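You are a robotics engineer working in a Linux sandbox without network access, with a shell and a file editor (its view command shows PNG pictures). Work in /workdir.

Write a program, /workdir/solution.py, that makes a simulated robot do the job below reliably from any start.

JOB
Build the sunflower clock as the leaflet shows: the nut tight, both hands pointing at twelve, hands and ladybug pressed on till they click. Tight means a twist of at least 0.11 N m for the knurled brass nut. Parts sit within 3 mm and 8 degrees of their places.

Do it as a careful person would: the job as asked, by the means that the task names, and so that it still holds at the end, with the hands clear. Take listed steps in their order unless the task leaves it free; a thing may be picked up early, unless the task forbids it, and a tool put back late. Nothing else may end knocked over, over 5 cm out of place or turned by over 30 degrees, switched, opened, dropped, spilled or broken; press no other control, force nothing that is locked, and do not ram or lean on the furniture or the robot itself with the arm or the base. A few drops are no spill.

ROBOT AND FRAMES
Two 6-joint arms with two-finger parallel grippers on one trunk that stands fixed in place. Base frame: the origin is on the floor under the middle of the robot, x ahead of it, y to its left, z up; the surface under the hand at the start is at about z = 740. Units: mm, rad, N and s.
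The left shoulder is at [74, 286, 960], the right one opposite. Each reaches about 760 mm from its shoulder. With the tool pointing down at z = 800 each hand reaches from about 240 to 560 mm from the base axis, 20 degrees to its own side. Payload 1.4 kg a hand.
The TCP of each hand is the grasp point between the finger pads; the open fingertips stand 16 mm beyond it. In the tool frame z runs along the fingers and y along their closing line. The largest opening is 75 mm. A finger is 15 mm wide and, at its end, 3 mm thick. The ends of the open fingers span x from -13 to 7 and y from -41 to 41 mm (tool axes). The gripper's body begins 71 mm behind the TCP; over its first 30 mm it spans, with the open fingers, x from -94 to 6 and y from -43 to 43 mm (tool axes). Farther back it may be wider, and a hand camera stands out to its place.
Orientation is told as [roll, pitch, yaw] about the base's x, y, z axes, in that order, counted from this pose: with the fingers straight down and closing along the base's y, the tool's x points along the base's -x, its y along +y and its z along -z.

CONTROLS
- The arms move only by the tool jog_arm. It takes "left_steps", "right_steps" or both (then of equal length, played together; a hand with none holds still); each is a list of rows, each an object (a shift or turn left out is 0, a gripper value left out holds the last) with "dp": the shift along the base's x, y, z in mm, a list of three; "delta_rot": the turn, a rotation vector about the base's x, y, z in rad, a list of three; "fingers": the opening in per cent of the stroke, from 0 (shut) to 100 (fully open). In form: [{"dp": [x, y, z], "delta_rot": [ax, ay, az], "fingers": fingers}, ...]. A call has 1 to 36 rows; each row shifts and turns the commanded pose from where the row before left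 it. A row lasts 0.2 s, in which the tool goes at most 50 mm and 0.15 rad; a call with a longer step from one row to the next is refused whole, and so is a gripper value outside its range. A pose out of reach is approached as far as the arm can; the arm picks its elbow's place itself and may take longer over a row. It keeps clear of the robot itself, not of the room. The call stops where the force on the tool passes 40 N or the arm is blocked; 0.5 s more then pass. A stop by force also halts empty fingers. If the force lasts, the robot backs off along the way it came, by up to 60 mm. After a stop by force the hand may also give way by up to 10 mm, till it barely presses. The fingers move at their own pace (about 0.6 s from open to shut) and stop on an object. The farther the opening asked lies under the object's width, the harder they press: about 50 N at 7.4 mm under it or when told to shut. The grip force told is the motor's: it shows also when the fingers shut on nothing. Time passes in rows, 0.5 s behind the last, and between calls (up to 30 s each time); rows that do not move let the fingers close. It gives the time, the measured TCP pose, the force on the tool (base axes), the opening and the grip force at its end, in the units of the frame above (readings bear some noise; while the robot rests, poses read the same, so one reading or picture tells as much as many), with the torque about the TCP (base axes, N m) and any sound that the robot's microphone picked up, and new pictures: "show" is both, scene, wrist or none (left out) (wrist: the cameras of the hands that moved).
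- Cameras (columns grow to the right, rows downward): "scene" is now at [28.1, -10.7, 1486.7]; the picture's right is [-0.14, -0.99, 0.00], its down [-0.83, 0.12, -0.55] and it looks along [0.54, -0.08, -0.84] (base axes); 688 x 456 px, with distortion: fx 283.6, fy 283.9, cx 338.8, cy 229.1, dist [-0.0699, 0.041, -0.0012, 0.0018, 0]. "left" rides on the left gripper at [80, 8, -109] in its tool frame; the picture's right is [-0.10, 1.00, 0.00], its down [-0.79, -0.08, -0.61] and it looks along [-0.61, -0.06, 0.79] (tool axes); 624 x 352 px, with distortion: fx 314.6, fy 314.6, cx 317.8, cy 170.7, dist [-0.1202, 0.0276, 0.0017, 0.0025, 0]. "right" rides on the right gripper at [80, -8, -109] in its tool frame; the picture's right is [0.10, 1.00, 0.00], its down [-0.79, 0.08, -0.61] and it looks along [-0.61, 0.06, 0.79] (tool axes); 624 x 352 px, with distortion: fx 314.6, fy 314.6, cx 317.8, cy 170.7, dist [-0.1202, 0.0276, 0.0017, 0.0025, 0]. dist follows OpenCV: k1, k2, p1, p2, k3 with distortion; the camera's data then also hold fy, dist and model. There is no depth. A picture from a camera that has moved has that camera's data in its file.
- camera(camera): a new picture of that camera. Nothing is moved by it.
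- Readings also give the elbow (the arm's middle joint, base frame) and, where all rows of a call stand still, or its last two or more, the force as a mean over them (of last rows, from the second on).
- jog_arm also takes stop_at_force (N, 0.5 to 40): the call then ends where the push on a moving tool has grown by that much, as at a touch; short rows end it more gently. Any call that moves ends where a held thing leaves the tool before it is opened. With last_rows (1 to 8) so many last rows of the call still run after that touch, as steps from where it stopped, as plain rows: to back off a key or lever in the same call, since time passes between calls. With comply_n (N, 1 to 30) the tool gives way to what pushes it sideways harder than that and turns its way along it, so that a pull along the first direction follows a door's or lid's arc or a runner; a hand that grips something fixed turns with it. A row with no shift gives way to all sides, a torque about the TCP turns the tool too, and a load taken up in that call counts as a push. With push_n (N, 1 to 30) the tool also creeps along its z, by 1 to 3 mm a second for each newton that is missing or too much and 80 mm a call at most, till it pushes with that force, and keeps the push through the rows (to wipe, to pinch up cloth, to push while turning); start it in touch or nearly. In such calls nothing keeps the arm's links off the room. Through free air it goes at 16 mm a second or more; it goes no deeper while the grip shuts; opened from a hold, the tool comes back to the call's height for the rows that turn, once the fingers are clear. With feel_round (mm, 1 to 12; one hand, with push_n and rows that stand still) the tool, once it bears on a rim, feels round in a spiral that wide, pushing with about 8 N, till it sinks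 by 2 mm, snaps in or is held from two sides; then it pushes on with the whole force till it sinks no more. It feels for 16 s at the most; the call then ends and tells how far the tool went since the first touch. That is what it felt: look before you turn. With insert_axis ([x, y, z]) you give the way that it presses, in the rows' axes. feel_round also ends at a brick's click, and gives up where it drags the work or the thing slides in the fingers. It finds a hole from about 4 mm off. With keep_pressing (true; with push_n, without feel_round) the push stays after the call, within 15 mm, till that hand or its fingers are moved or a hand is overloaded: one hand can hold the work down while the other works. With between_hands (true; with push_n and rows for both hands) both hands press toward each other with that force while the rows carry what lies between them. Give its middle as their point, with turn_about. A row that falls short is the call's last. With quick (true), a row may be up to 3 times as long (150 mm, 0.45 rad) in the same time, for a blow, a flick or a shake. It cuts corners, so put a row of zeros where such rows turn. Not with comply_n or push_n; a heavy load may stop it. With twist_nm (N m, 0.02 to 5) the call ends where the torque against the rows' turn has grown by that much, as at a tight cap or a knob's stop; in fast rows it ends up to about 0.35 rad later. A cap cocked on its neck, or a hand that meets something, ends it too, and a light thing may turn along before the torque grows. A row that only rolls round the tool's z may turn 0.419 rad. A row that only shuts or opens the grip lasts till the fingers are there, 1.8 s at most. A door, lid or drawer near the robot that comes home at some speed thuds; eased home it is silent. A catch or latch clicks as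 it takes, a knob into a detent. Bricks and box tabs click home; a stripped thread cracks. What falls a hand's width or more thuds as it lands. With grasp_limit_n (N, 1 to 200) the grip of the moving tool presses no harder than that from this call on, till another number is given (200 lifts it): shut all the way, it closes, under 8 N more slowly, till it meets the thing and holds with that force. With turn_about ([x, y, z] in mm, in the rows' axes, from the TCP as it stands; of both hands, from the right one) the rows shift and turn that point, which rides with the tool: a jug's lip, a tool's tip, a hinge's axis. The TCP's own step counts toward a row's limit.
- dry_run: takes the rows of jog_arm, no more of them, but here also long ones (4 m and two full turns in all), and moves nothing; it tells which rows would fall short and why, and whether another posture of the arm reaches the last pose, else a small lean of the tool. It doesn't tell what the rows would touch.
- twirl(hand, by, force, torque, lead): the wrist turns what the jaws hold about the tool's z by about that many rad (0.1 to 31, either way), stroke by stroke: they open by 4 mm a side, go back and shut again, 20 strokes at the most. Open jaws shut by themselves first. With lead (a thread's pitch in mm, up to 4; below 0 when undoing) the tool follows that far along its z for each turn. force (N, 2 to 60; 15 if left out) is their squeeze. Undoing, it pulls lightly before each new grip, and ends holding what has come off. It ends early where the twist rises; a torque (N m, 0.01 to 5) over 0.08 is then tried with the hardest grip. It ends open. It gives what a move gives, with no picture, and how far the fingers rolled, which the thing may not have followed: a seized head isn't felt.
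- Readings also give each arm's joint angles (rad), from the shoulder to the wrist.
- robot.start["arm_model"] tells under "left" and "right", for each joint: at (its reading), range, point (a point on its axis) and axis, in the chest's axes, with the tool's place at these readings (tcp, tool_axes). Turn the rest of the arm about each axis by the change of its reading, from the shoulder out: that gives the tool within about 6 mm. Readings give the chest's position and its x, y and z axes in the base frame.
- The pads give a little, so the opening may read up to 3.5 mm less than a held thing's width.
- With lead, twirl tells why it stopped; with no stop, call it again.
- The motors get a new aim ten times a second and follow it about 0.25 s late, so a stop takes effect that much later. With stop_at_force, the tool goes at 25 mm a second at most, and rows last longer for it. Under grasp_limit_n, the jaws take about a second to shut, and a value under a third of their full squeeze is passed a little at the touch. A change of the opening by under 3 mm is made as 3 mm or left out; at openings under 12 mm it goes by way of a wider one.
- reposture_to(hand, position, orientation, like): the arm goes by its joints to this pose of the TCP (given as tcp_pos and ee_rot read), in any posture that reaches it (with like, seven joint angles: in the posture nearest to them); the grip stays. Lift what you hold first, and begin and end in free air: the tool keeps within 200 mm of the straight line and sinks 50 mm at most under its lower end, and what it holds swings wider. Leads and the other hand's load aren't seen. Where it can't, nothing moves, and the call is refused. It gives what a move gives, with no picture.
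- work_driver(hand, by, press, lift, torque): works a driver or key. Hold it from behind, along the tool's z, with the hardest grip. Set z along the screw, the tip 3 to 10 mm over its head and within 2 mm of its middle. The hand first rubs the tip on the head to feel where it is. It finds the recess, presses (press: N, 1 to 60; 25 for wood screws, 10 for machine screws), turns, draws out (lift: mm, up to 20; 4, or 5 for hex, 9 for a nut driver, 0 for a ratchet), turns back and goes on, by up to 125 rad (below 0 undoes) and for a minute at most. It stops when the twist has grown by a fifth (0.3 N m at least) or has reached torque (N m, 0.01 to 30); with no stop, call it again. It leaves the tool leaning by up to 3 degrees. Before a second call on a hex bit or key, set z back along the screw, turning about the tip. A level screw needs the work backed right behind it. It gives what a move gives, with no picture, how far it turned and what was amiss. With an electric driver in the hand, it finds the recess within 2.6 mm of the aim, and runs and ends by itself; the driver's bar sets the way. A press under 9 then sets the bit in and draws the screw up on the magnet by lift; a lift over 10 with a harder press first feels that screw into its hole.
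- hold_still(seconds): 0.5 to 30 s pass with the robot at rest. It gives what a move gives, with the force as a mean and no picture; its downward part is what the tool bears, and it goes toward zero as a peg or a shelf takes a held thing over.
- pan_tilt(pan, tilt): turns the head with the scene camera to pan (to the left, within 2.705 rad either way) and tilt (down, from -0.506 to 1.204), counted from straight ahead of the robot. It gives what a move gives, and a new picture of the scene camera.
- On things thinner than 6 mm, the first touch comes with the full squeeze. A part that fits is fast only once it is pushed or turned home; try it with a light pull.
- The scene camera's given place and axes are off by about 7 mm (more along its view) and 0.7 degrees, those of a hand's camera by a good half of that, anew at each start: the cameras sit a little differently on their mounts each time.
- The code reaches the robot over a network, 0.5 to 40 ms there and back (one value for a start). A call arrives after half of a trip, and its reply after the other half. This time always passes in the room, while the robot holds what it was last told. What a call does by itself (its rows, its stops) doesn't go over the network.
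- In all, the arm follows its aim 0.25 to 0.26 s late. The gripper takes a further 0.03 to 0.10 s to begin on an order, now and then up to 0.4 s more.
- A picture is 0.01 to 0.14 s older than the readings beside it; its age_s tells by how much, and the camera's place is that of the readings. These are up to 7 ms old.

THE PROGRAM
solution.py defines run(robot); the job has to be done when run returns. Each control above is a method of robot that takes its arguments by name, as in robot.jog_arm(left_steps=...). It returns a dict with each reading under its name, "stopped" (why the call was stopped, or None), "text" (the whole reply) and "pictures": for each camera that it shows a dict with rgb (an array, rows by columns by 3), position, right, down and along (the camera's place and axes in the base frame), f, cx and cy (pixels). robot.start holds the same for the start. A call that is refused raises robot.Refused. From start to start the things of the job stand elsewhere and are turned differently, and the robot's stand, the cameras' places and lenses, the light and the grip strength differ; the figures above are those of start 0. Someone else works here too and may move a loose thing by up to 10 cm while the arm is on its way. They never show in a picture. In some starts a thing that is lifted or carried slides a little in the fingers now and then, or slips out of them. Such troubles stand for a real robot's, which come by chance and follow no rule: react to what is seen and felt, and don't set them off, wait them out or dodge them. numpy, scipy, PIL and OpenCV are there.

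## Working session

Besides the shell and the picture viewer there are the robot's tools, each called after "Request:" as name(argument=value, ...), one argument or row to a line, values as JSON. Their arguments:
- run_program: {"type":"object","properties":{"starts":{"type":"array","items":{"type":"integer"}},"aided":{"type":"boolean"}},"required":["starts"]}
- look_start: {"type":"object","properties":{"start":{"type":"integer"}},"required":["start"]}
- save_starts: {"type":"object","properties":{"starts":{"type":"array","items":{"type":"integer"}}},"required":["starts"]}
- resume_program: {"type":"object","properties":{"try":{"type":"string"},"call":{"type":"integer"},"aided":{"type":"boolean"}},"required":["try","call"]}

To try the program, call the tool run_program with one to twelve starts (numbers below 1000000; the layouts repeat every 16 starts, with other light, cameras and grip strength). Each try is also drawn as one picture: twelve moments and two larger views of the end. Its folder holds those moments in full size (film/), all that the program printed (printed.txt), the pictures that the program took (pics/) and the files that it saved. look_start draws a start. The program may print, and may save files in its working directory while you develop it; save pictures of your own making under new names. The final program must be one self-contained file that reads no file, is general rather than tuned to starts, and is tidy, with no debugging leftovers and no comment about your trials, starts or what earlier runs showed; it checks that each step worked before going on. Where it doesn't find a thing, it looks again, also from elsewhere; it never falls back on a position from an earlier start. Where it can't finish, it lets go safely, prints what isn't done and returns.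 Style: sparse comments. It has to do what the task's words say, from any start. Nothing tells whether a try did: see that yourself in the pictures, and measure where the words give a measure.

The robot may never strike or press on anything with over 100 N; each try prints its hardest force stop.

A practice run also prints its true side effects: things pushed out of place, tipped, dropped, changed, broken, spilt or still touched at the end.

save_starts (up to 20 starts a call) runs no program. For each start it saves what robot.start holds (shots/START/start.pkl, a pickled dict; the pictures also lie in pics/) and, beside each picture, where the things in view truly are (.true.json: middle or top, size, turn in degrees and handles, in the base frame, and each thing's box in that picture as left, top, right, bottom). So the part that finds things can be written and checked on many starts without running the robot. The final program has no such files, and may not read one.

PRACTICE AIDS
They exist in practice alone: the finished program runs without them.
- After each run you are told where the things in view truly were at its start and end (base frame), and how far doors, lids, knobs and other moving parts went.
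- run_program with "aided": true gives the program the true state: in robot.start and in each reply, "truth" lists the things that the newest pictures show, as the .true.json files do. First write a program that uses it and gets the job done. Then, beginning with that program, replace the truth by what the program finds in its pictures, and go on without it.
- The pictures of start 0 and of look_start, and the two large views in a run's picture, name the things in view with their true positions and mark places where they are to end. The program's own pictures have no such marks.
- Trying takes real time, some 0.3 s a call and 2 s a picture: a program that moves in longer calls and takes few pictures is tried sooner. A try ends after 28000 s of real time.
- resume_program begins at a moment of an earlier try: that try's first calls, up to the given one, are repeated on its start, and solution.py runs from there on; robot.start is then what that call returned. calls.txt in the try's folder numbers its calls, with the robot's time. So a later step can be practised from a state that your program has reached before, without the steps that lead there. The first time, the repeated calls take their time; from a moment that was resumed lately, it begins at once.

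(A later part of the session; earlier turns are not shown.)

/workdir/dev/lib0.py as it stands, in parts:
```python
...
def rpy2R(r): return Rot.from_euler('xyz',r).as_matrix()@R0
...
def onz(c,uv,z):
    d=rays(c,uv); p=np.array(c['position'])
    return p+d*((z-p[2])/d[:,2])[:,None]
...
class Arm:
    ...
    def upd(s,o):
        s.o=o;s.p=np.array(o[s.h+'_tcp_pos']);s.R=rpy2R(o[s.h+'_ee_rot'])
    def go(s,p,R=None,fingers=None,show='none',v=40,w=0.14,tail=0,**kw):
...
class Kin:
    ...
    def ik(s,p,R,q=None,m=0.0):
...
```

View /workdir/view/a.png

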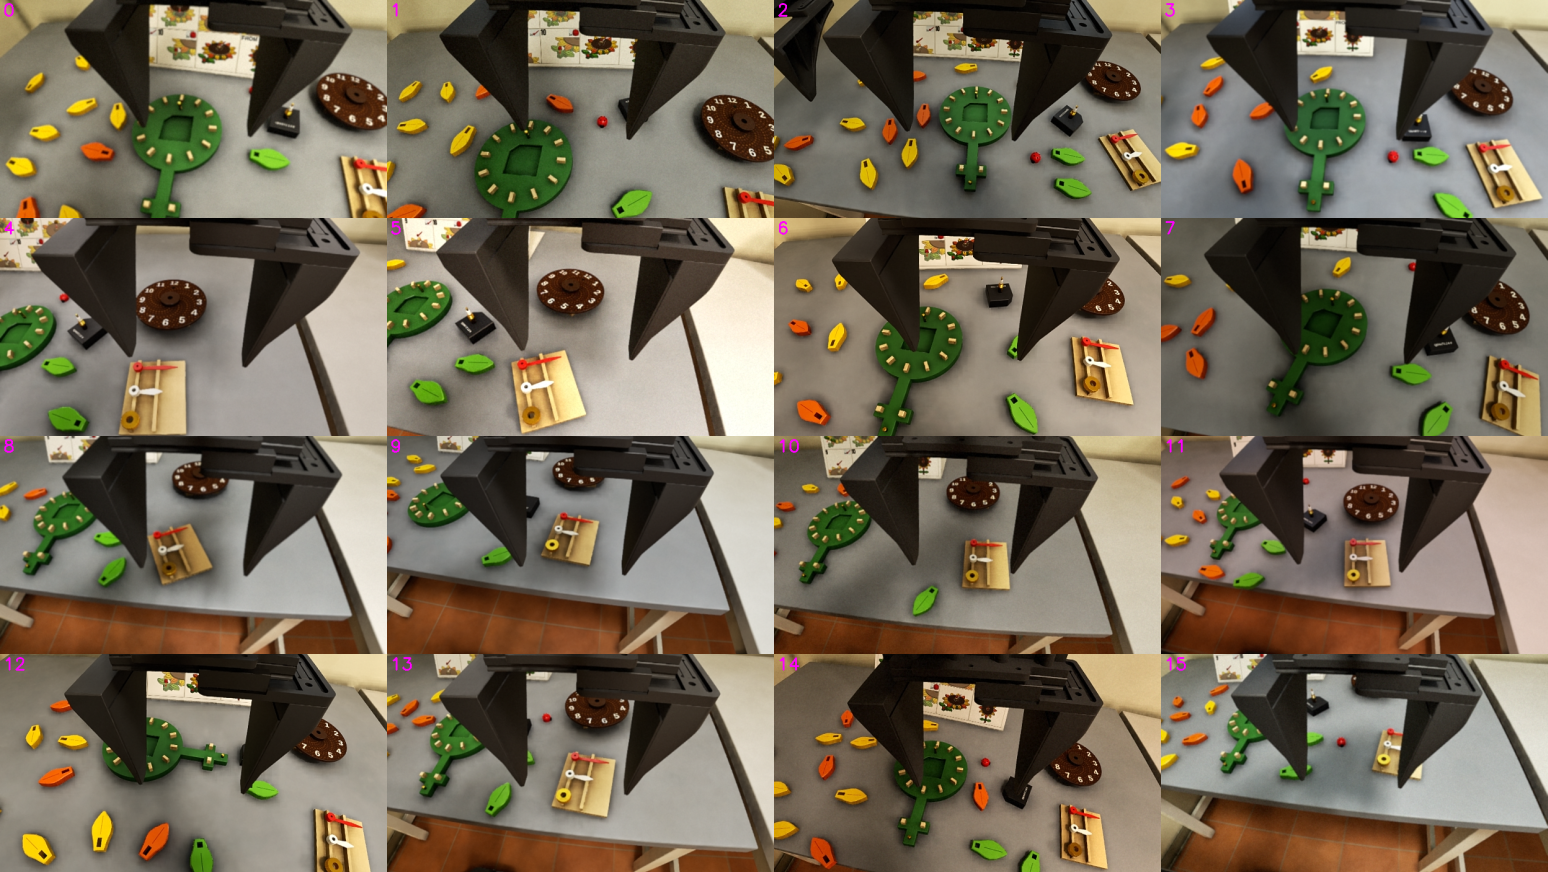

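View /workdir/view/b.png

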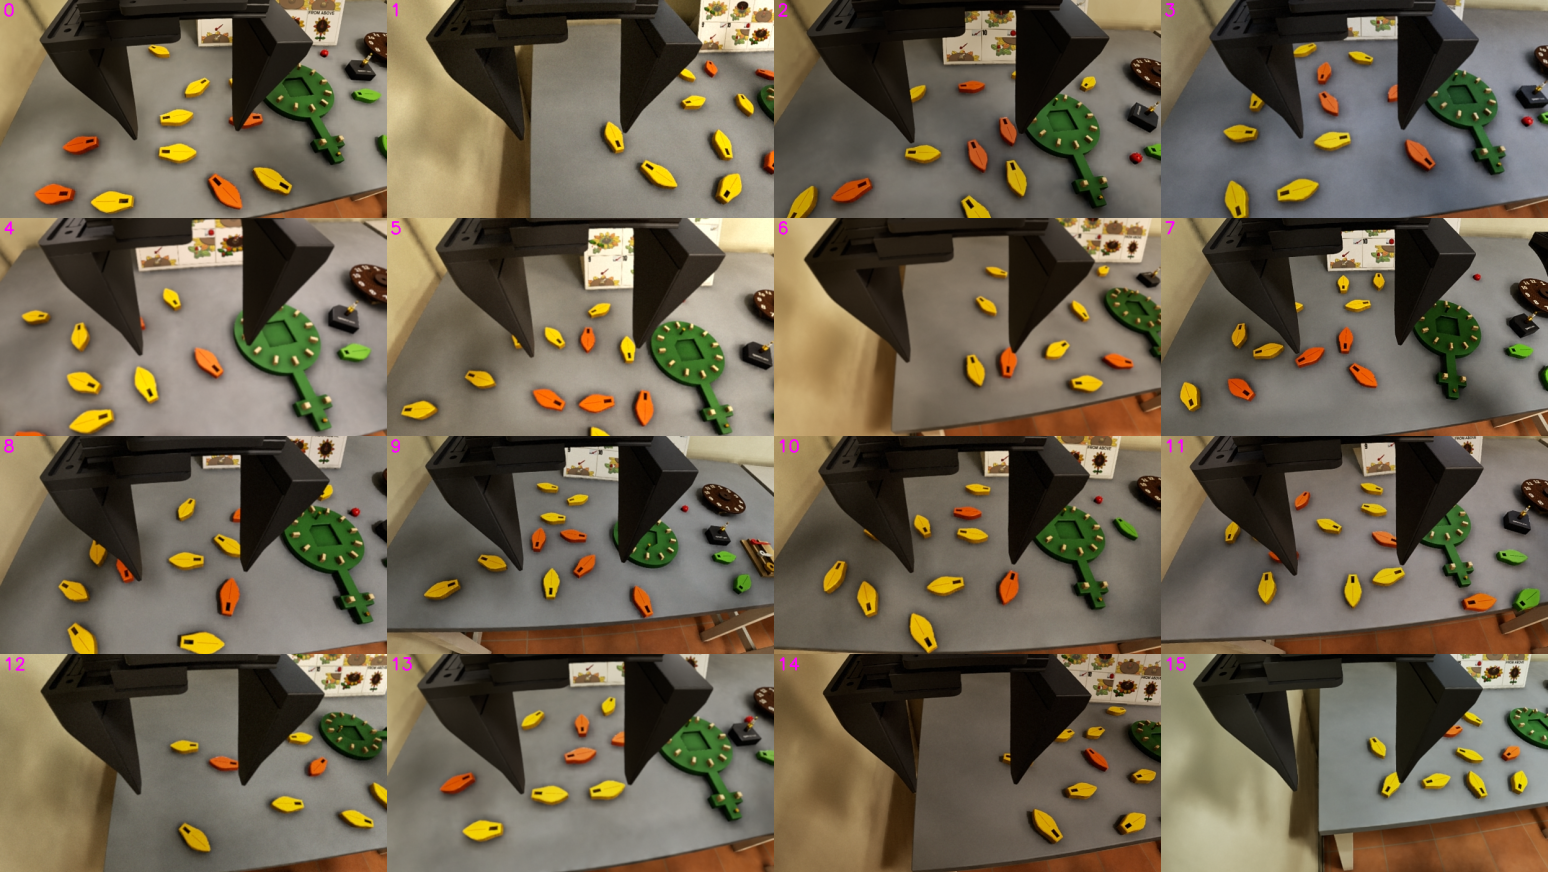

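```bash
cd /workdir; mkdir -p src; cat > src/10_geom.py <<'E'
import itertools
import math

import cv2
import numpy as np
from scipy.optimize import least_squares, linear_sum_assignment
from scipy.spatial import ConvexHull
from scipy.spatial.transform import Rotation

TABLE = 740.0
DOWN = np.diag([-1.0, 1.0, -1.0])
UP = np.array([0.0, 0.0, 1.0])


# ---------------------------------------------------------------- geometry

def rot(v):
    return cv2.Rodrigues(np.asarray(v, float))[0]


def rotvec(R):
    return Rotation.from_matrix(R).as_rotvec()


def pose(p=(0, 0, 0), R=None):
    T = np.eye(4)
    T[:3, 3] = p
    if R is not None:
        T[:3, :3] = R
    return T


def flat(x, y, z, yaw=0.0):
    return pose((x, y, z), rot([0, 0, yaw]))


def inv(T):
    return pose(-T[:3, :3].T @ T[:3, 3], T[:3, :3].T)


def apply(T, P):
    return np.asarray(P, float) @ T[:3, :3].T + T[:3, 3]


def twist(x):
    return pose(x[:3], rot(x[3:]))


def untwist(T):
    return np.r_[T[:3, 3], rotvec(T[:3, :3])]


def heading(T):
    return math.atan2(T[1, 0], T[0, 0])


def lean(T):
    return math.acos(min(1.0, max(-1.0, T[2, 2])))


def wrap(a):
    return (a + math.pi) % (2 * math.pi) - math.pi


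def norm(v):
    return float(np.linalg.norm(v))


def unit(v):
    return v / (np.linalg.norm(v, axis=-1, keepdims=True) + 1e-12)


def circle(r, n=24, at=(0, 0)):
    a = np.arange(n) * 2 * math.pi / n
    return np.c_[np.cos(a), np.sin(a)] * r + at


def rect(x0, x1, y0, y1):
    return np.array([[x0, y0], [x1, y0], [x1, y1], [x0, y1]], float)


def turned(outline, a):
    return outline @ rot([0, 0, a])[:2, :2].T


def inset(outline, d):
    e = unit(np.roll(outline, -1, 0) - outline)
    n1 = np.c_[-e[:, 1], e[:, 0]]
    n0 = np.roll(n1, 1, 0)
    return outline + d * (n0 + n1) / (1 + (n0 * n1).sum(1))[:, None]


def ring(outline, z):
    return np.c_[outline, np.full(len(outline), float(z))]


def prism(outline, z0, z1, bevel=0.0):
    if not bevel:
        return [ring(outline, z0), ring(outline, z1)]
    return [ring(outline, z0), ring(outline, z1 - bevel), ring(inset(outline, bevel), z1)]
E
cat > src/20_vision.py <<'E'


# ---------------------------------------------------------------- pictures

def ramp(x, a, b):
    return np.clip((x - a) / (b - a), 0, 1)


def band(x, a, b, c, d):
    return ramp(x, a, b) * ramp(x, d, c)


# Membership in a colour class by hue, saturation and value (the table's value is 1).
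COLOURS = {
    "green": lambda h, s, v: band(h, 72, 88, 150, 170) * ramp(s, 0.2, 0.45) * ramp(v, 0.05, 0.12),
    "leaf": lambda h, s, v: band(h, 66, 78, 112, 125) * ramp(s, 0.3, 0.6) * ramp(v, 0.15, 0.3),
    "yellow": lambda h, s, v: band(h, 30, 38, 62, 75) * ramp(s, 0.35, 0.65) * ramp(v, 0.3, 0.5),
    "orange": lambda h, s, v: band(h, 4, 11, 30, 42) * ramp(s, 0.35, 0.65) * ramp(v, 0.3, 0.5),
    "red": lambda h, s, v: band(h, -30, -15, 10, 22) * ramp(s, 0.35, 0.6) * ramp(v, 0.25, 0.45),
    "wood": lambda h, s, v: band(h, 10, 22, 55, 80) * ramp(s, 0.1, 0.22) * ramp(v, 0.3, 0.55),
    "brass": lambda h, s, v: band(h, 15, 25, 58, 70) * ramp(s, 0.6, 0.8) * ramp(v, 0.2, 0.35),
    "brown": lambda h, s, v: band(h, -25, -8, 35, 50) * ramp(s, 0.18, 0.42) * ramp(v, 1.35, 1.0),
    "white": lambda h, s, v: ramp(s, 0.38, 0.18) * ramp(v, 0.6, 1.0),
    "black": lambda h, s, v: ramp(v, 0.75, 0.4),
}


class View:
    """A picture with its lens and the camera's pose T in the room."""

    def __init__(self, pic, T=None):
        self.K = np.array([[pic["f"], 0, pic["cx"]], [0, pic["fy"], pic["cy"]], [0, 0, 1]])
        self.dist = np.array(pic["dist"], float)
        given = pose(pic["position"], np.array([pic["right"], pic["down"], pic["along"]]).T)
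        self.T = given if T is None else T
        self.raw = pic["rgb"]
        self.size = np.array(self.raw.shape[1::-1])
        rgb = self.raw.astype(np.float32)
        few = rgb[::3, ::3].reshape(-1, 3)
        top = few.max(1)
        grey = (top - few.min(1) < 0.24 * top) & (top > 70) & (top < 225)
        table = np.median(few[grey], axis=0) if grey.sum() > 300 else np.array([135.0, 132.0, 128.0])
        self.rgb = cv2.GaussianBlur(rgb / table.astype(np.float32), (0, 0), 0.6)
        h, self.s, self.v = cv2.split(cv2.cvtColor(self.rgb, cv2.COLOR_RGB2HSV))
        self.h = np.where(h > 270, h - 360, h)
        self.maps = {}

    def colour(self, name):
        if name not in self.maps:
            self.maps[name] = COLOURS[name](self.h, self.s, self.v).astype(np.float32)
        return self.maps[name]

    def pixels(self, X):
        """Pixels of points given in the camera's frame."""
        k1, k2, p1, p2, k3 = self.dist
        z = np.maximum(X[..., 2], 1.0)
        x, y = np.clip(X[..., 0] / z, -3, 3), np.clip(X[..., 1] / z, -3, 3)
        r = x * x + y * y
        g = 1 + r * (k1 + r * (k2 + r * k3))
        u = x * g + 2 * p1 * x * y + p2 * (r + 2 * x * x)
        w = y * g + 2 * p2 * x * y + p1 * (r + 2 * y * y)
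        return np.stack([u * self.K[0, 0] + self.K[0, 2], w * self.K[1, 1] + self.K[1, 2]], -1)

    def project(self, P):
        return self.pixels(apply(inv(self.T), P))

    def rays(self, uv):
        """Directions in the camera's frame, with a depth of 1."""
        uv = np.asarray(uv, float).reshape(-1, 1, 2)
        xy = cv2.undistortPointsIter(uv, self.K, self.dist, None, None, (1, 12, 0)).reshape(-1, 2)
        return np.c_[xy, np.ones(len(xy))]

    def onto(self, uv, z):
        d = self.rays(uv) @ self.T[:3, :3].T
        return self.T[:3, 3] + d * ((z - self.T[2, 3]) / np.minimum(d[:, 2], -1e-3))[:, None]

    def within(self, uv, margin=0):
        return ((uv >= margin) & (uv <= self.size - 1 - margin)).all(-1)


def sample(image, uv):
    uv = uv.astype(np.float32)
    return cv2.remap(image, uv[..., 0], uv[..., 1], cv2.INTER_LINEAR, borderMode=cv2.BORDER_REPLICATE)


class Shape:
    """Solids as (colour, rings from bottom to top), and holes as (colour, outline, colour inside)."""

    def __init__(self, solids, holes=(), step=2.0):
        self.colours = [c for c, _ in solids]
        self.corners = np.vstack([r for _, rings in solids for r in rings])
        self.planes, self.balls, edges = [], [], []
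        for k, (_, rings) in enumerate(solids):
            pts = np.vstack(rings)
            eq = ConvexHull(pts).equations
            self.planes.append(eq[np.unique(eq.round(3), axis=0, return_index=True)[1]])
            mid = (pts.max(0) + pts.min(0)) / 2
            self.balls.append((mid, np.linalg.norm(pts - mid, axis=1).max()))
            nxt = [np.roll(r, -1, 0) for r in rings]
            sides = [unit(np.cross(b1 - a0, b0 - a1) * -1) for a0, a1, b0, b1 in zip(rings, nxt, rings[1:], nxt[1:])]
            sides = [s * np.sign((s * (r - r.mean(0))).sum()) for s, r in zip(sides, rings)]
            caps = [np.tile(unit(np.cross(r, n).sum(0)) * sign, (len(r), 1))
                    for r, n, sign in ((rings[0], nxt[0], -1), (rings[-1], nxt[-1], 1))]
            faces = [caps[0]] + sides + [caps[1]]
            for i, r in enumerate(rings):
                edges += [(*e, k, -1) for e in zip(r, nxt[i], faces[i], faces[i + 1])]
            for i, s in enumerate(sides):
                edges += [(*e, k, -1) for e in zip(rings[i], rings[i + 1], np.roll(s, 1, 0), s)]
        self.holes = [(c, inner) for c, _, inner in holes]
        for j, (_, rim, _) in enumerate(holes):
            nxt = np.roll(rim, -1, 0)
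            up = unit(np.cross(rim, nxt).sum(0))
            edges += [(a, b, up, np.cross(up, unit(b - a)), -1, j) for a, b in zip(rim, nxt)]
        a, b, n1, n2, solid, hole = (np.array(x) for x in zip(*edges))
        self.a, self.b = a, b
        count = np.maximum(1, np.round(np.linalg.norm(b - a, axis=1) / step)).astype(int)
        self.edge = np.repeat(np.arange(len(a)), count)
        self.t = np.concatenate([(np.arange(n) + 0.5) / n for n in count])[:, None]
        e = self.edge
        self.points = a[e] + (b - a)[e] * self.t
        self.along = unit(b - a)[e]
        self.weight = np.minimum(1.0, np.linalg.norm(b - a, axis=1) / step)[e]
        self.n1, self.n2, self.solid, self.hole = n1[e], n2[e], solid[e], hole[e]


def cast(rays, things, skip=None):
    """Depth and colour of what rays from the camera meet first; things are (shape, pose in the camera)."""
    depth = np.full(len(rays), np.inf)
    colour = np.full(len(rays), "", dtype="U8")
    length = (rays * rays).sum(1)
    for i, (shape, T) in enumerate(things):
        o, d = inv(T)[:3, 3], rays @ T[:3, :3]
        for k, (eq, (mid, radius)) in enumerate(zip(shape.planes, shape.balls)):
            m = mid - o
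            near = m @ m - (d @ m) ** 2 / length < radius ** 2
            if i == 0 and skip is not None:
                near &= skip != k
            idx = np.flatnonzero(near)
            if not len(idx):
                continue
            slope = d[idx] @ eq[:, :3].T
            t = -(eq[:, :3] @ o + eq[:, 3]) / np.where(np.abs(slope) < 1e-9, 1e-9, slope)
            enter = np.where(slope < -1e-9, t, -np.inf).max(1)
            leave = np.where(slope >= -1e-9, t, np.inf).min(1)
            hit = (enter < leave) & (enter > 0) & (enter < depth[idx])
            depth[idx[hit]] = enter[hit]
            colour[idx[hit]] = shape.colours[k]
    return depth, colour


def outline(view, shape, T, others, margin=2.5):
    """Visible outline samples of a shape at T (camera frame): indices, outward normals, colours within and without."""
    sight = inv(T)[:3, 3] - shape.points
    f1, f2 = (shape.n1 * sight).sum(1), (shape.n2 * sight).sum(1)
    idx = np.flatnonzero(np.where(shape.hole < 0, f1 * f2 < 0, f1 > 0.25 * np.linalg.norm(sight, axis=1)))
    X = apply(T, shape.points[idx])
    uv = view.pixels(X)
    keep = view.within(uv, 4) & (X[:, 2] > 20)
    idx, X, uv = idx[keep], X[keep], uv[keep]
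    if not len(idx):
        return idx, uv, np.array([], "U8"), np.array([], "U8"), np.zeros(0)
    tangent = view.pixels(X + 0.5 * shape.along[idx] @ T[:3, :3].T) - uv
    span = np.linalg.norm(tangent, axis=1)
    normal = unit(np.c_[tangent[:, 1], -tangent[:, 0]])
    hole = shape.hole[idx]
    out = np.where(hole[:, None] < 0, shape.n1[idx] + shape.n2[idx], shape.n2[idx])
    normal *= np.sign(((view.pixels(X + 0.5 * out @ T[:3, :3].T) - uv) * normal).sum(1))[:, None]
    inner = np.array([shape.colours[s] if h < 0 else shape.holes[h][0] for s, h in zip(shape.solid[idx], hole)], "U8")
    things = [(shape, T)] + list(others)
    skip = shape.solid[idx]
    d_in, c_in = cast(view.rays(uv - margin * normal), things, skip)
    d_out, outer = cast(view.rays(uv + margin * normal), things, skip)
    slack = X[:, 2] - 2.5 * margin * X[:, 2] / view.K[0, 0]
    outer = np.where(hole < 0, outer, np.array([shape.holes[h][1] if h >= 0 else "" for h in hole], "U8"))
    keep = ((d_in > slack) | ((c_in == inner) & (hole < 0))) & (d_out > slack) & (outer != inner)
    weight = shape.weight[idx] * np.minimum(1.0, span * 2 * X[:, 2] / view.K[0, 0]) ** 2
    return idx[keep], normal[keep], inner[keep], outer[keep], weight[keep]


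def edges_near(view, uv, normal, inner, outer, reach):
    """Offset along each normal to the nearest edge with the right colour within, and its strength."""
    s = np.arange(-reach - 3, reach + 3.01, 0.5)
    grid = uv[:, None] + s[None, :, None] * normal[:, None]
    member = np.zeros(grid.shape[:2], np.float32)
    for name in set(inner):
        rows = inner == name
        member[rows] = sample(view.colour(name), grid[rows])
    rgb = sample(view.rgb, grid)
    dark = outer == "hole"
    member[dark] = rgb[dark].max(2) / np.maximum(rgb[dark].max((1, 2)), 0.2)[:, None]
    drop = (member[:, 2:-10] + member[:, 4:-8] - member[:, 8:-4] - member[:, 10:-2]) / 2
    k = (drop * np.exp(-0.25 * (s[6:-6] / reach) ** 2)).argmax(1)
    n = np.arange(len(uv))
    strength, k = drop[n, k], k + 6
    within, without = rgb[n, k - 5], rgb[n, k + 5]
    # Judged across the part's own colour, its shading doesn't shift the edge.
    own = unit(within)
    vivid = ~dark & ~np.isin(inner, ("black", "brown", "white")) & ~np.isin(outer, ("black", "brown"))
    axis = without - within
    axis -= own * (own * axis).sum(1, keepdims=True) * np.where(vivid & (inner != "wood"), 0.85, 0.0)[:, None]
    line = (rgb * unit(axis)[:, None]).sum(2)
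    slope = np.pad(line[:, 2:] - line[:, :-2], ((0, 0), (1, 1)))
    window = k[:, None] + np.arange(-4, 5)
    j = window[n, slope[n[:, None], window].argmax(1)]
    a, b, c = slope[n, j - 1], slope[n, j], slope[n, j + 1]
    offset = s[j] + 0.5 * np.clip(0.5 * (a - c) / np.minimum(a - 2 * b + c, -1e-6), -1, 1)
    return offset, ramp(strength, 0.15, 0.5) * ramp(b, 0.01, 0.04)


class Fit:
    def __init__(self, T, share, count, info):
        self.T, self.share, self.count, self.info = T, share, count, info

    def good(self, share=0.6, count=20):
        return self.share >= share and self.count >= count


def fit(view, parts, T, sigma, others=(), reaches=(8, 5, 3, 2, 2), prior=None):
    """Refines the pose T (camera frame) of a group of (shape, pose in the group) on its outlines.

    sigma is the doubt about the prior pose, in the group's own axes. Others may hide parts of it."""
    prior = T if prior is None else prior
    firm = 1 / np.asarray(sigma, float) ** 2
    share, count, H = 0.0, 0, np.zeros((6, 6))
    for reach in reaches:
        found = []
        for i, (shape, at) in enumerate(parts):
            rest = [(s, T @ a) for j, (s, a) in enumerate(parts) if j != i] + list(others)
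            idx, normal, inner, outer, weight = outline(view, shape, T @ at, rest)
            found.append((apply(at, shape.points[idx]), normal, inner, outer, weight))
        P, normal, inner, outer, weight = (np.concatenate(x) for x in zip(*found))
        if len(P) < 6:
            return Fit(T, 0.0, 0, H)
        uv = view.pixels(apply(T, P))
        offset, strength = edges_near(view, uv, normal, inner, outer, reach)
        goal = (uv * normal).sum(1) + offset
        for scale in np.maximum(0.5, reach * np.array([0.6, 0.4, 0.25, 0.2])):
            here = (view.pixels(apply(T, P)) * normal).sum(1)
            J = np.stack([((view.pixels(apply(T @ twist(d), P)) * normal).sum(1) - here) / d.sum()
                          for d in np.diag([1e-2] * 3 + [1e-4] * 3)], 1)
            miss = goal - here
            w = weight * strength / (1 + (miss / scale) ** 2) ** 2 / max(1.0, scale) ** 2
            H = J.T @ (J * w[:, None])
            T = T @ twist(np.linalg.solve(H + np.diag(firm), J.T @ (w * miss) - firm * untwist(inv(prior) @ T)))
        agree = weight * (np.abs(miss) < 1.2) * (strength > 0.3)
        share, count = agree.sum() / weight.sum(), agree.sum()
    return Fit(T, share, count, H)
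E
cat > dev/v.py <<'E'
import glob,pickle,json,sys,os
for f in sorted(glob.glob('/workdir/src/[0-9]*.py')): exec(compile(open(f).read(),f,'exec'))
np.set_printoptions(precision=2,suppress=True,linewidth=170)
def draw(view,things,others=(),sc=2,im=None,col=(255,0,255)):
    if im is None: im=cv2.resize(view.raw[:,:,::-1],None,fx=sc,fy=sc,interpolation=cv2.INTER_CUBIC)
    for i,(s,T) in enumerate(things):
        rest=[t for j,t in enumerate(things) if j!=i]+list(others)
        idx=outline(view,s,T,rest)[0]
        for u in view.pixels(apply(T,s.points[idx])):
            cv2.circle(im,tuple((((u+.5)*sc-.5)*16).astype(int)),14,col,-1,cv2.LINE_AA,4)
    return im
def tile(ims,cols,out,flip=True):
    ims=[cv2.rotate(i,1) if flip else i for i in ims]
    h=max(i.shape[0] for i in ims);w=max(i.shape[1] for i in ims)
    ims=[cv2.copyMakeBorder(i,0,h-i.shape[0],0,w-i.shape[1],0) for i in ims]
    while len(ims)%cols: ims.append(np.zeros_like(ims[0]))
    cv2.imwrite('/workdir/view/'+out,np.vstack([np.hstack(ims[k:k+cols]) for k in range(0,len(ims),cols)]))
def toolT(o,h): return pose(o[h+'_tcp_pos'],Rotation.from_euler('xyz',o[h+'_ee_rot']).as_matrix()@DOWN)
def topview(view,z,x0,x1,y0,y1,ppm=6,F=np.eye(4)):
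    xs=np.arange(x0,x1,1/ppm);ys=np.arange(y1,y0,-1/ppm)
    P=np.stack(np.broadcast_arrays(xs[None],ys[:,None],z),-1)
    uv=view.project(apply(F,P)).astype(np.float32)
    im=cv2.remap(view.raw[:,:,::-1],uv[...,0],uv[...,1],cv2.INTER_CUBIC)
    for x in range(int(np.ceil(x0/10))*10,int(x1),10):
        cv2.line(im,(int((x-x0)*ppm),0),(int((x-x0)*ppm),im.shape[0]),(255,255,0) if x else (255,0,255),1); cv2.putText(im,str(x),(int((x-x0)*ppm)+1,12),0,.4,(255,0,0),1)
    for y in range(int(np.ceil(y0/10))*10,int(y1),10):
        cv2.line(im,(0,int((y1-y)*ppm)),(im.shape[1],int((y1-y)*ppm)),(255,255,0) if y else (255,0,255),1); cv2.putText(im,str(y),(1,int((y1-y)*ppm)-2),0,.4,(255,0,0),1)
    return im
E
cat > dev/t1.py <<'E'
exec(open('/workdir/dev/v.py').read())
start,log=pickle.load(open('runs/004_start4/log.pkl','rb'))
def back(p):
    s=[('green',prism(circle(p['R'],48),0,p['h'],p['bev'])),
       ('green',prism(rect(-p['L'],-80,-p['sw'],p['sw']),0,p['h'],p['bev'])),
       ('green',prism(rect(-p['cx']-p['cw'],-p['cx']+p['cw'],-p['cl'],p['cl']),0,p['h'],p['bev']))]
    for k in range(12): s.append(('wood',prism(turned(rect(p['pr']-p['pl'],p['pr']+p['pl'],-p['pw'],p['pw']),k*math.pi/6),p['h'],p['h']+p['ph'],p['pb'])))
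    for sg in(1,-1): s.append(('wood',prism(rect(-p['cx']-p['lw'],-p['cx']+p['lw'],sg*p['ly']-p['lw'],sg*p['ly']+p['lw']),p['h'],p['h']+p['ph'],p['pb'])))
    return s
p=dict(R=86,h=14,bev=1,L=184,sw=9,cx=152,cw=9,cl=26,pr=68,pl=6.5,pw=2.7,ph=11,pb=1,lw=4,ly=17)
B=Shape(back(p))
F=flat(426,-45.3,740,np.radians(2))
ims=[]
for tag,o in log[:11]:
    v=View(o['pictures']['right'])
    T=inv(v.T)@F
    f=fit(v,[(B,np.eye(4))],T,[20,20,20,.1,.1,.1],reaches=(25,25,20,14,10,8,5,3,2,2))
    print(tag,f.share,f.count,untwist(inv(F)@v.T@f.T)*[1,1,1,57.3,57.3,57.3])
    ims.append(draw(v,[(B,f.T)],sc=1))
tile(ims[:10],2,'a.png')
E
python3 dev/t1.py
```

```text
back 0.7795086884580186 252.13784580960052 [-8.66 11.31 10.9  -0.86  0.09  1.87]
back 0.8096763179502169 278.55459403491716 [-7.88  6.14 13.47 -0.35  0.15  1.85]
back 0.7642232810741023 261.8519769319266 [-12.03   1.6   12.55  -1.14  -0.4    1.88]
back 0.8376752571780708 277.8320174037143 [-6.99 -8.02 13.03 -1.19 -0.85  1.98]
back 0.6256381015573538 278.0879218467823 [ 4.89 -9.31 13.79 -1.1  -0.79  2.03]
stem 0.47461377846460717 146.4848286701822 [ 7.1  -4.4  15.96 -0.85 -1.02  2.76]
stem 0.5121049137462093 176.0941708079302 [ 2.45 -1.48 24.73 -1.8   0.32  2.94]
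stem 0.2952617030307161 155.2571190348153 [-9.04 -2.49 10.07 -0.43  4.82  2.25]
stem 0.32490539555964126 196.23566315236124 [-6.97 -1.31 15.81 -1.85 -0.54  1.26]
stem 0.47225332824105054 265.0913585024349 [-10.32  14.92  11.82  -0.53   0.03   2.43]
stem 0.4977067049863385 302.01225925070673 [-8.68  9.88 12.71 -0.4  -0.09  2.5 ]
```

View /workdir/view/a.png

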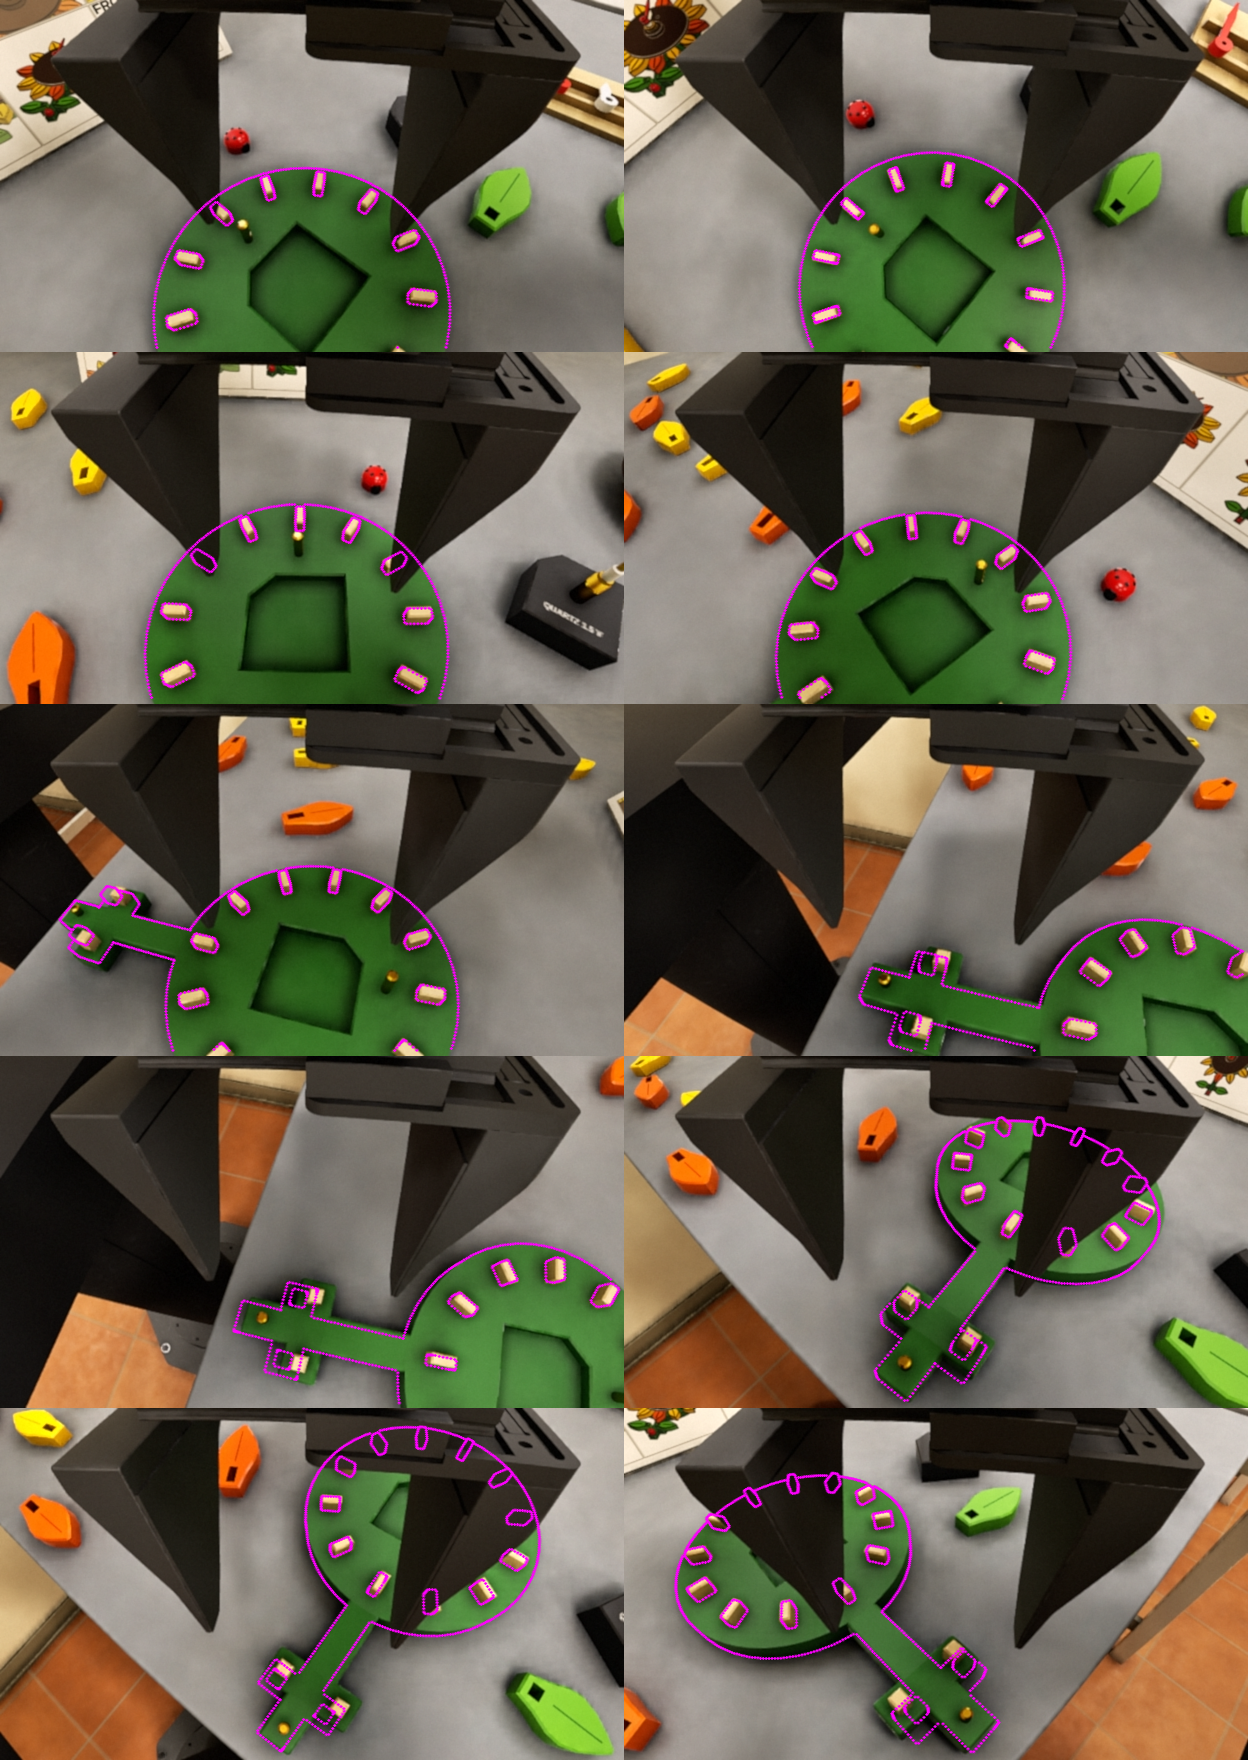

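```bash
cd /workdir; cat >> dev/v.py <<'E'
def bundle(fn,p,free,views,Ts,sig=None,others=None,reaches=(8,5,3,2,2),shared=None,psig=3.0,step=2.0,verbose=True):
    """Ts: object pose in each camera. shared: None -> each pose free; else one common correction (sigma list)."""
    p=dict(p);p0=dict(p);Ts=[T.copy() for T in Ts];T0=[T.copy() for T in Ts]
    mk=lambda q:(lambda r:Shape(*r,step=step) if isinstance(r,tuple) else Shape(r,step=step))(fn(q))
    sig=np.array([20,20,20,.1,.1,.1] if sig is None else sig)
    n=len(views);nf=len(free)
    for reach in reaches:
        S=mk(p);D=[]
        for k in free:
            q=dict(p);q[k]+=0.02;S2=mk(q);e=S.edge
            D.append((S2.a[e]+(S2.b-S2.a)[e]*S.t-S.points)/0.02)
        rows=[]
        N=nf+6*n+6
        for i,(v,T) in enumerate(zip(views,Ts)):
            idx,nr,inn,out,w=outline(v,S,T,others[i] if others else [])
            if len(idx)<4: continue
            P=S.points[idx];uv=v.pixels(apply(T,P));off,st=edges_near(v,uv,nr,inn,out,reach)
            here=(uv*nr).sum(1);J=np.zeros((len(P),N))
            for j in range(nf): J[:,j]=((v.pixels(apply(T,P+.01*D[j][idx]))*nr).sum(1)-here)/.01
            for j,d in enumerate(np.diag([1e-2]*3+[1e-4]*3)):
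                J[:,nf+6*i+j]=J[:,N-6+j]=((v.pixels(apply(T@twist(d),P))*nr).sum(1)-here)/d.sum()
            rows.append((J,off,w*st))
        J,r,w0=(np.concatenate(x) for x in zip(*rows))
        firm=np.r_[np.full(nf,1/psig**2),np.tile(1/sig**2,n),1/np.array(shared if shared is not None else [1e-6]*6)**2]
        cur=np.r_[[p[k]-p0[k] for k in free],np.concatenate([untwist(inv(a)@b) for a,b in zip(T0,Ts)]),np.zeros(6)]
        x=np.zeros(N)
        for sc in np.maximum(.5,reach*np.array([.6,.4,.25,.2,.2])):
            m=r-J@x;w=w0/(1+(m/sc)**2)**2/max(1,sc)**2
            H=J.T@(J*w[:,None])+np.diag(firm)
            x=np.linalg.solve(H,J.T@(w*r)-firm*cur)
        for j,k in enumerate(free): p[k]+=x[j]
        Ts=[T@twist(x[nf+6*i:nf+6*i+6]+x[-6:]) for i,T in enumerate(Ts)]
        T0=[T@twist(x[-6:]) for T in T0]
    m=r-J@x;sd=np.sqrt(np.diag(np.linalg.inv(H)))
    if verbose:
        print('inliers %.2f rms %.2f'%((w0*(abs(m)<1)).sum()/w0.sum(),np.sqrt(np.average(m[abs(m)<1]**2,weights=w0[abs(m)<1]))))
        print('  '.join('%s=%.2f(%.2f)'%(k,p[k],sd[j]) for j,k in enumerate(free)))
    return p,Ts,mk(p)
E
cat > solution.py <<'E'
import sys,pickle; sys.path.insert(0,'/workdir/dev')
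from lib0 import *
def run(robot):
    L=Arm(robot,'left');A=Arm(robot,'right')
    log=[]
    def rec(o,tag):
        o=dict(o);o.pop('truth',None);log.append((tag,o))
    kr=Kin(robot.start,'right');kl=Kin(robot.start,'left')
    def look(tgt,yaw,pitch,dist,tag,A=A,k=kr,off=0.25,roll=0):
        R=rpy2R([roll,pitch,yaw])
        a=np.arctan2(0.61,0.79)-off
        d=R@np.array([-np.sin(a),0,np.cos(a)])
        p=np.array(tgt)-d*dist-R@np.array([80,0,-109.])
        if k.ik(p,R,None,0.03) is None: print('skip',tag,yaw,pitch);return
        if p[2]<782: print('low',tag,p);return
        if np.linalg.norm(p-A.p)>60 and A.p[2]<850: A.go(A.p+[0,0,40])
        rec(A.go(p,R,show='wrist',tail=2),tag)
    # fingers
    A.go([380,-600,830],rpy2R([0,-0.0,-0.7]));L.go([420,470,800],rpy2R([0,0,0.5]))
    for f in (100,80,60,45,30,15,0,100):
        rec(robot.jog_arm(left_steps=[{'fingers':f}]*4,right_steps=[{'fingers':f}]*4,show='wrist'),'fingers')
    # petals
    for yaw in (-1.8,-0.6,0.6,1.7):
        for pitch,dist in((-0.25,150),(0,165),(0.35,190)):
            look([364,215,750],yaw,pitch,dist,'petal',L,kl)
    L.go([300,300,880],rpy2R([0,0,0]))
    for yaw in (-1.8,-0.9,0,0.9):
        look([426,-47,760],yaw,0,225,'backL',L,kl)
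        look([380,-47,760],yaw,-0.25,225,'backL',L,kl)
    # one hand seen by the other
    L.go([330,170,850],rpy2R([0,0,-1.57]))
    A.go([330,-300,900],rpy2R([0,0,0]))
    for yaw,f in ((0,100),(0,30),(0.8,30),(1.57,100),(-1.2,60)):
        A.go([330,-40,830],rpy2R([0,0,yaw]),fingers=f,tail=2)
        rec(robot.camera(camera='left'),'other')
    L.go([300,450,950],rpy2R([0,0,0]))
    A.go([400,-200,900],rpy2R([0,0,0]),fingers=100)
    for yaw in (-0.9,0,0.9,1.8):
        look([400,-47,760],yaw,-0.3,235,'back')
    # leaflet
    A.go([450,-150,920],rpy2R([0,-0.5,0]))
    for y in (-170,-60,20):
        for x,z,pt in((600,880,-0.62),(590,960,-0.75)):
            rec(A.go([x,y,z],rpy2R([0,pt,0.3]),show='wrist',tail=1),'leaflet')
    pickle.dump((robot.start,log),open('log.pkl','wb'))
E
cat > dev/t2.py <<'E'
exec(open('/workdir/dev/t1.py').read().split('ims=[]')[0])
p.update(cx=144,ly=18,cl=27,sw=10,cw=10)
B=Shape(back(p))
views=[];Ts=[]
for tag,o in log[:11]+log[-17:-15]+[l for l in log if l[0]=='mov'][:2]:
    v=View(o['pictures']['right'])
    T=inv(v.T)@F
    T[:3,3]+=[0,0,-14]
    f=fit(v,[(B,np.eye(4))],T,[20,20,20,.05,.05,.1],reaches=(20,14,10,8,5,3,2,2))
    print(tag,f.share)
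    if f.share>.4: views.append(v);Ts.append(f.T)
p,Ts,B=bundle(back,p,[k for k in p if k not in('R',)],views,Ts)
for v,T in zip(views,Ts): print(untwist(inv(F)@v.T@T)*[1,1,1,57.3,57.3,57.3])
tile([draw(v,[(B,T)],sc=1) for v,T in zip(views,Ts)][4:12],2,'a.png')
E
python3 dev/t2.py
```

```text
back 0.7892144560338329
back 0.80365916532838
back 0.7542659710705348
back 0.8322161194277998
back 0.715981514238891
stem 0.6354359368121602
stem 0.6185240459659462
stem 0.5176074207084302
stem 0.4187394356424736
stem 0.5175962850428693
stem 0.5691623859837847Traceback (most recent call last):
  File "/workdir/dev/t2.py", line 6, in <module>
    v=View(o['pictures']['right'])
           ~~~~~~~~~~~~~^^^^^^^^^
KeyError: 'right'
```

Request:
run_program(
  starts=[4],
)

```text
start 4: the program ran to its end; ended at 99 s after 54 calls; force stops 0; side effects: none; picture: runs/005_start4/film.png
truly, at the start (base frame, mm): green clock back middle [377.0, -47.0, 758.0], turned -88.0 degrees; black clock movement middle [440.0, -216.0, 772.0], turned -123.0 degrees; orange petal middle [254.0, 196.0, 747.0], turned -89.0 degrees; yellow petal middle [380.0, 326.0, 747.0], turned 63.0 degrees; yellow petal middle [483.0, 350.0, 747.0], turned -170.0 degrees; orange petal middle [287.0, 393.0, 747.0], turned -110.0 degrees; yellow petal middle [312.0, 303.0, 747.0], turned 101.0 degrees; yellow petal middle [324.0, 495.0, 747.0], turned 34.0 degrees; orange petal middle [389.0, 104.0, 747.0], turned 30.0 degrees; yellow petal middle [558.0, 475.0, 747.0], turned 78.0 degrees; orange petal middle [509.0, 241.0, 747.0], turned -131.0 degrees; yellow petal middle [364.0, 215.0, 747.0], turned 22.0 degrees; yellow petal middle [561.0, 154.0, 747.0], turned 20.0 degrees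; brown clock dial middle [521.0, -382.0, 771.0], turned -91.0 degrees; green leaf middle [266.0, -247.0, 747.0], turned 80.0 degrees; green leaf middle [357.0, -190.0, 747.0], turned -94.0 degrees
truly, at the end (base frame, mm): green clock back middle [377.0, -47.0, 758.0], turned -88.0 degrees; black clock movement middle [440.0, -216.0, 772.0], turned -123.0 degrees; orange petal middle [254.0, 196.0, 747.0], turned -89.0 degrees; yellow petal middle [380.0, 326.0, 747.0], turned 63.0 degrees; yellow petal middle [483.0, 350.0, 747.0], turned -170.0 degrees; orange petal middle [287.0, 393.0, 747.0], turned -110.0 degrees; yellow petal middle [312.0, 303.0, 747.0], turned 101.0 degrees; yellow petal middle [324.0, 495.0, 747.0], turned 34.0 degrees; orange petal middle [389.0, 104.0, 747.0], turned 30.0 degrees; yellow petal middle [658.0, 288.0, 747.0], turned 22.0 degrees; yellow petal middle [558.0, 475.0, 747.0], turned 78.0 degrees; orange petal middle [509.0, 241.0, 747.0], turned -131.0 degrees; yellow petal middle [364.0, 215.0, 747.0], turned 22.0 degrees; yellow petal middle [561.0, 154.0, 747.0], turned 20.0 degrees; brown clock dial middle [521.0, -382.0, 771.0], turned -91.0 degrees; green leaf middle [266.0, -247.0, 747.0], turned 80.0 degrees
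] None t 56.1
left go [359.5 -72.9 852.3] [ 0.   -0.25  0.9 ] -> [355.8 -71.8 841. ] [0.029, -0.243, 0.901] [2.3, -3.1, 0.1] None t 57.4
left go [330 170 850] [ 0.    0.   -1.57] -> [332.3 166.3 855.3] [-0.016, 0.002, -1.559] [1.8, -1.3, -0.1] None t 61.8
right go [ 330 -300  900] [0. 0. 0.] -> [ 331.9 -299.6  894.3] [0.005, 0.012, -0.007] [-0.5, 0.8, -0.2] None t 63.9
right go [330 -40 830] [0. 0. 0.] -> [327.4 -38.5 835.3] [0.016, 0.0, 0.004] [-0.9, -2.3, 0.5] None t 66.2
right go [330 -40 830] [0. 0. 0.] -> [329.8 -40.8 830.7] [-0.005, -0.002, -0.006] [-0.2, -0.9, 0.0] None t 67.4
right go [330 -40 830] [0.  0.  0.8] -> [331.1 -41.9 827.4] [-0.009, -0.003, 0.496] [-0.3, -1.1, 0.1] None t 69.0
right go [330 -40 830] [0.   0.   1.57] -> [330.4 -40.9 827.8] [-0.009, -0.004, 0.501] [-0.7, -1.2, 0.5] None t 70.2
right go [330 -40 830] [ 0.   0.  -1.2] -> [329.3 -40.1 825.4] [-0.015, -0.001, -1.19] [0.9, 0.7, 0.7] None t 73.8
left go [300 450 950] [0. 0. 0.] -> [299.4 451.2 950.9] [0.005, -0.009, -0.011] [-1.8, -1.4, -1.5] None t 76.8
right go [ 400 -200  900] [0. 0. 0.] -> [ 401.6 -197.3  904.3] [0.009, -0.002, -0.002] [1.4, 0.7, 1.2] None t 79.1
right go [372.6 -12.5 858.1] [-0.  -0.3 -0.9] -> [372.9 -14.4 860.1] [0.012, -0.283, -0.902] [-0.8, -1.6, -0.3] None t 81.5
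right go [355.9 -47.  858.1] [ 0.  -0.3  0. ] -> [355.6 -47.2 851.8] [-0.016, -0.307, -0.002] [1.0, 1.6, -0.3] None t 83.8
right go [372.6 -81.5 858.1] [ 0.  -0.3  0.9] -> [371.3 -81.6 856.5] [0.011, -0.293, 0.897] [0.2, 0.3, -0.4] None t 86.2
right go [410.  -89.9 858.1] [ 0.  -0.3  1.8] -> [410.6 -90.  865.1] [-0.012, -0.305, 1.808] [-2.1, -1.2, 0.4] None t 88.5
right go [ 450 -150  920] [ 0.  -0.5  0. ] -> [ 447.9 -149.   910.8] [0.005, -0.489, 0.004] [-1.0, -1.2, -1.6] None t 91.7
right go [ 600 -170  880] [ 0.   -0.62  0.3 ] -> [ 604.  -171.2  890.1] [0.002, -0.646, 0.286] [-2.7, -1.5, -0.6] None t 93.2
right go [ 590 -170  960] [ 0.   -0.75  0.3 ] -> [ 591.6 -170.7  952.7] [0.004, -0.737, 0.298] [1.5, -0.2, -0.2] None t 94.3
right go [600 -60 880] [ 0.   -0.62  0.3 ] -> [598.8 -59.8 887.9] [0.004, -0.634, 0.305] [-5.8, -2.4, -0.3] None t 95.9
right go [590 -60 960] [ 0.   -0.75  0.3 ] -> [590.9 -58.9 951.2] [-0.003, -0.73, 0.3] [3.4, 1.1, -0.6] None t 97.0
right go [600  20 880] [ 0.   -0.62  0.3 ] -> [598.1  10.8 901.4] [0.012, -0.66, 0.298] [-0.5, -1.1, 1.0] None t 98.2
right go [590  20 960] [ 0.   -0.75  0.3 ] -> [588.4  19.  941. ] [-0.016, -0.719, 0.307] [2.7, 1.8, 0.3] None t 99.3
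```

```bash
cd /workdir; python3 - <<'E'
exec(open('dev/v.py').read())
start,log=pickle.load(open('runs/005_start4/log.pkl','rb'))
print([(i,t) for i,(t,o) in enumerate(log)])
def ims(tag,cam): return [o['pictures'][cam]['rgb'][:,:,::-1].copy() for t,o in log if t==tag]
tile(ims('fingers','right')[:7:2]+ims('other','left')[:]+ims('fingers','left')[6:7],2,'a.png')
tile(ims('leaflet','right'),2,'b.png')
print([(o['right_width'],o['left_width']) for t,o in log if t=='fingers'])
E
```

```text
[(0, 'fingers'), (1, 'fingers'), (2, 'fingers'), (3, 'fingers'), (4, 'fingers'), (5, 'fingers'), (6, 'fingers'), (7, 'fingers'), (8, 'petal'), (9, 'petal'), (10, 'petal'), (11, 'petal'), (12, 'petal'), (13, 'petal'), (14, 'petal'), (15, 'petal'), (16, 'petal'), (17, 'petal'), (18, 'petal'), (19, 'petal'), (20, 'backL'), (21, 'backL'), (22, 'backL'), (23, 'backL'), (24, 'backL'), (25, 'other'), (26, 'other'), (27, 'other'), (28, 'other'), (29, 'other'), (30, 'back'), (31, 'back'), (32, 'back'), (33, 'back'), (34, 'leaflet'), (35, 'leaflet'), (36, 'leaflet'), (37, 'leaflet'), (38, 'leaflet'), (39, 'leaflet')]
[(74.9, 74.9), (59.8, 59.8), (45.1, 45.1), (33.9, 33.9), (23.1, 23.1), (10.8, 10.8), (0.0, 0.0), (74.5, 74.5)]
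```

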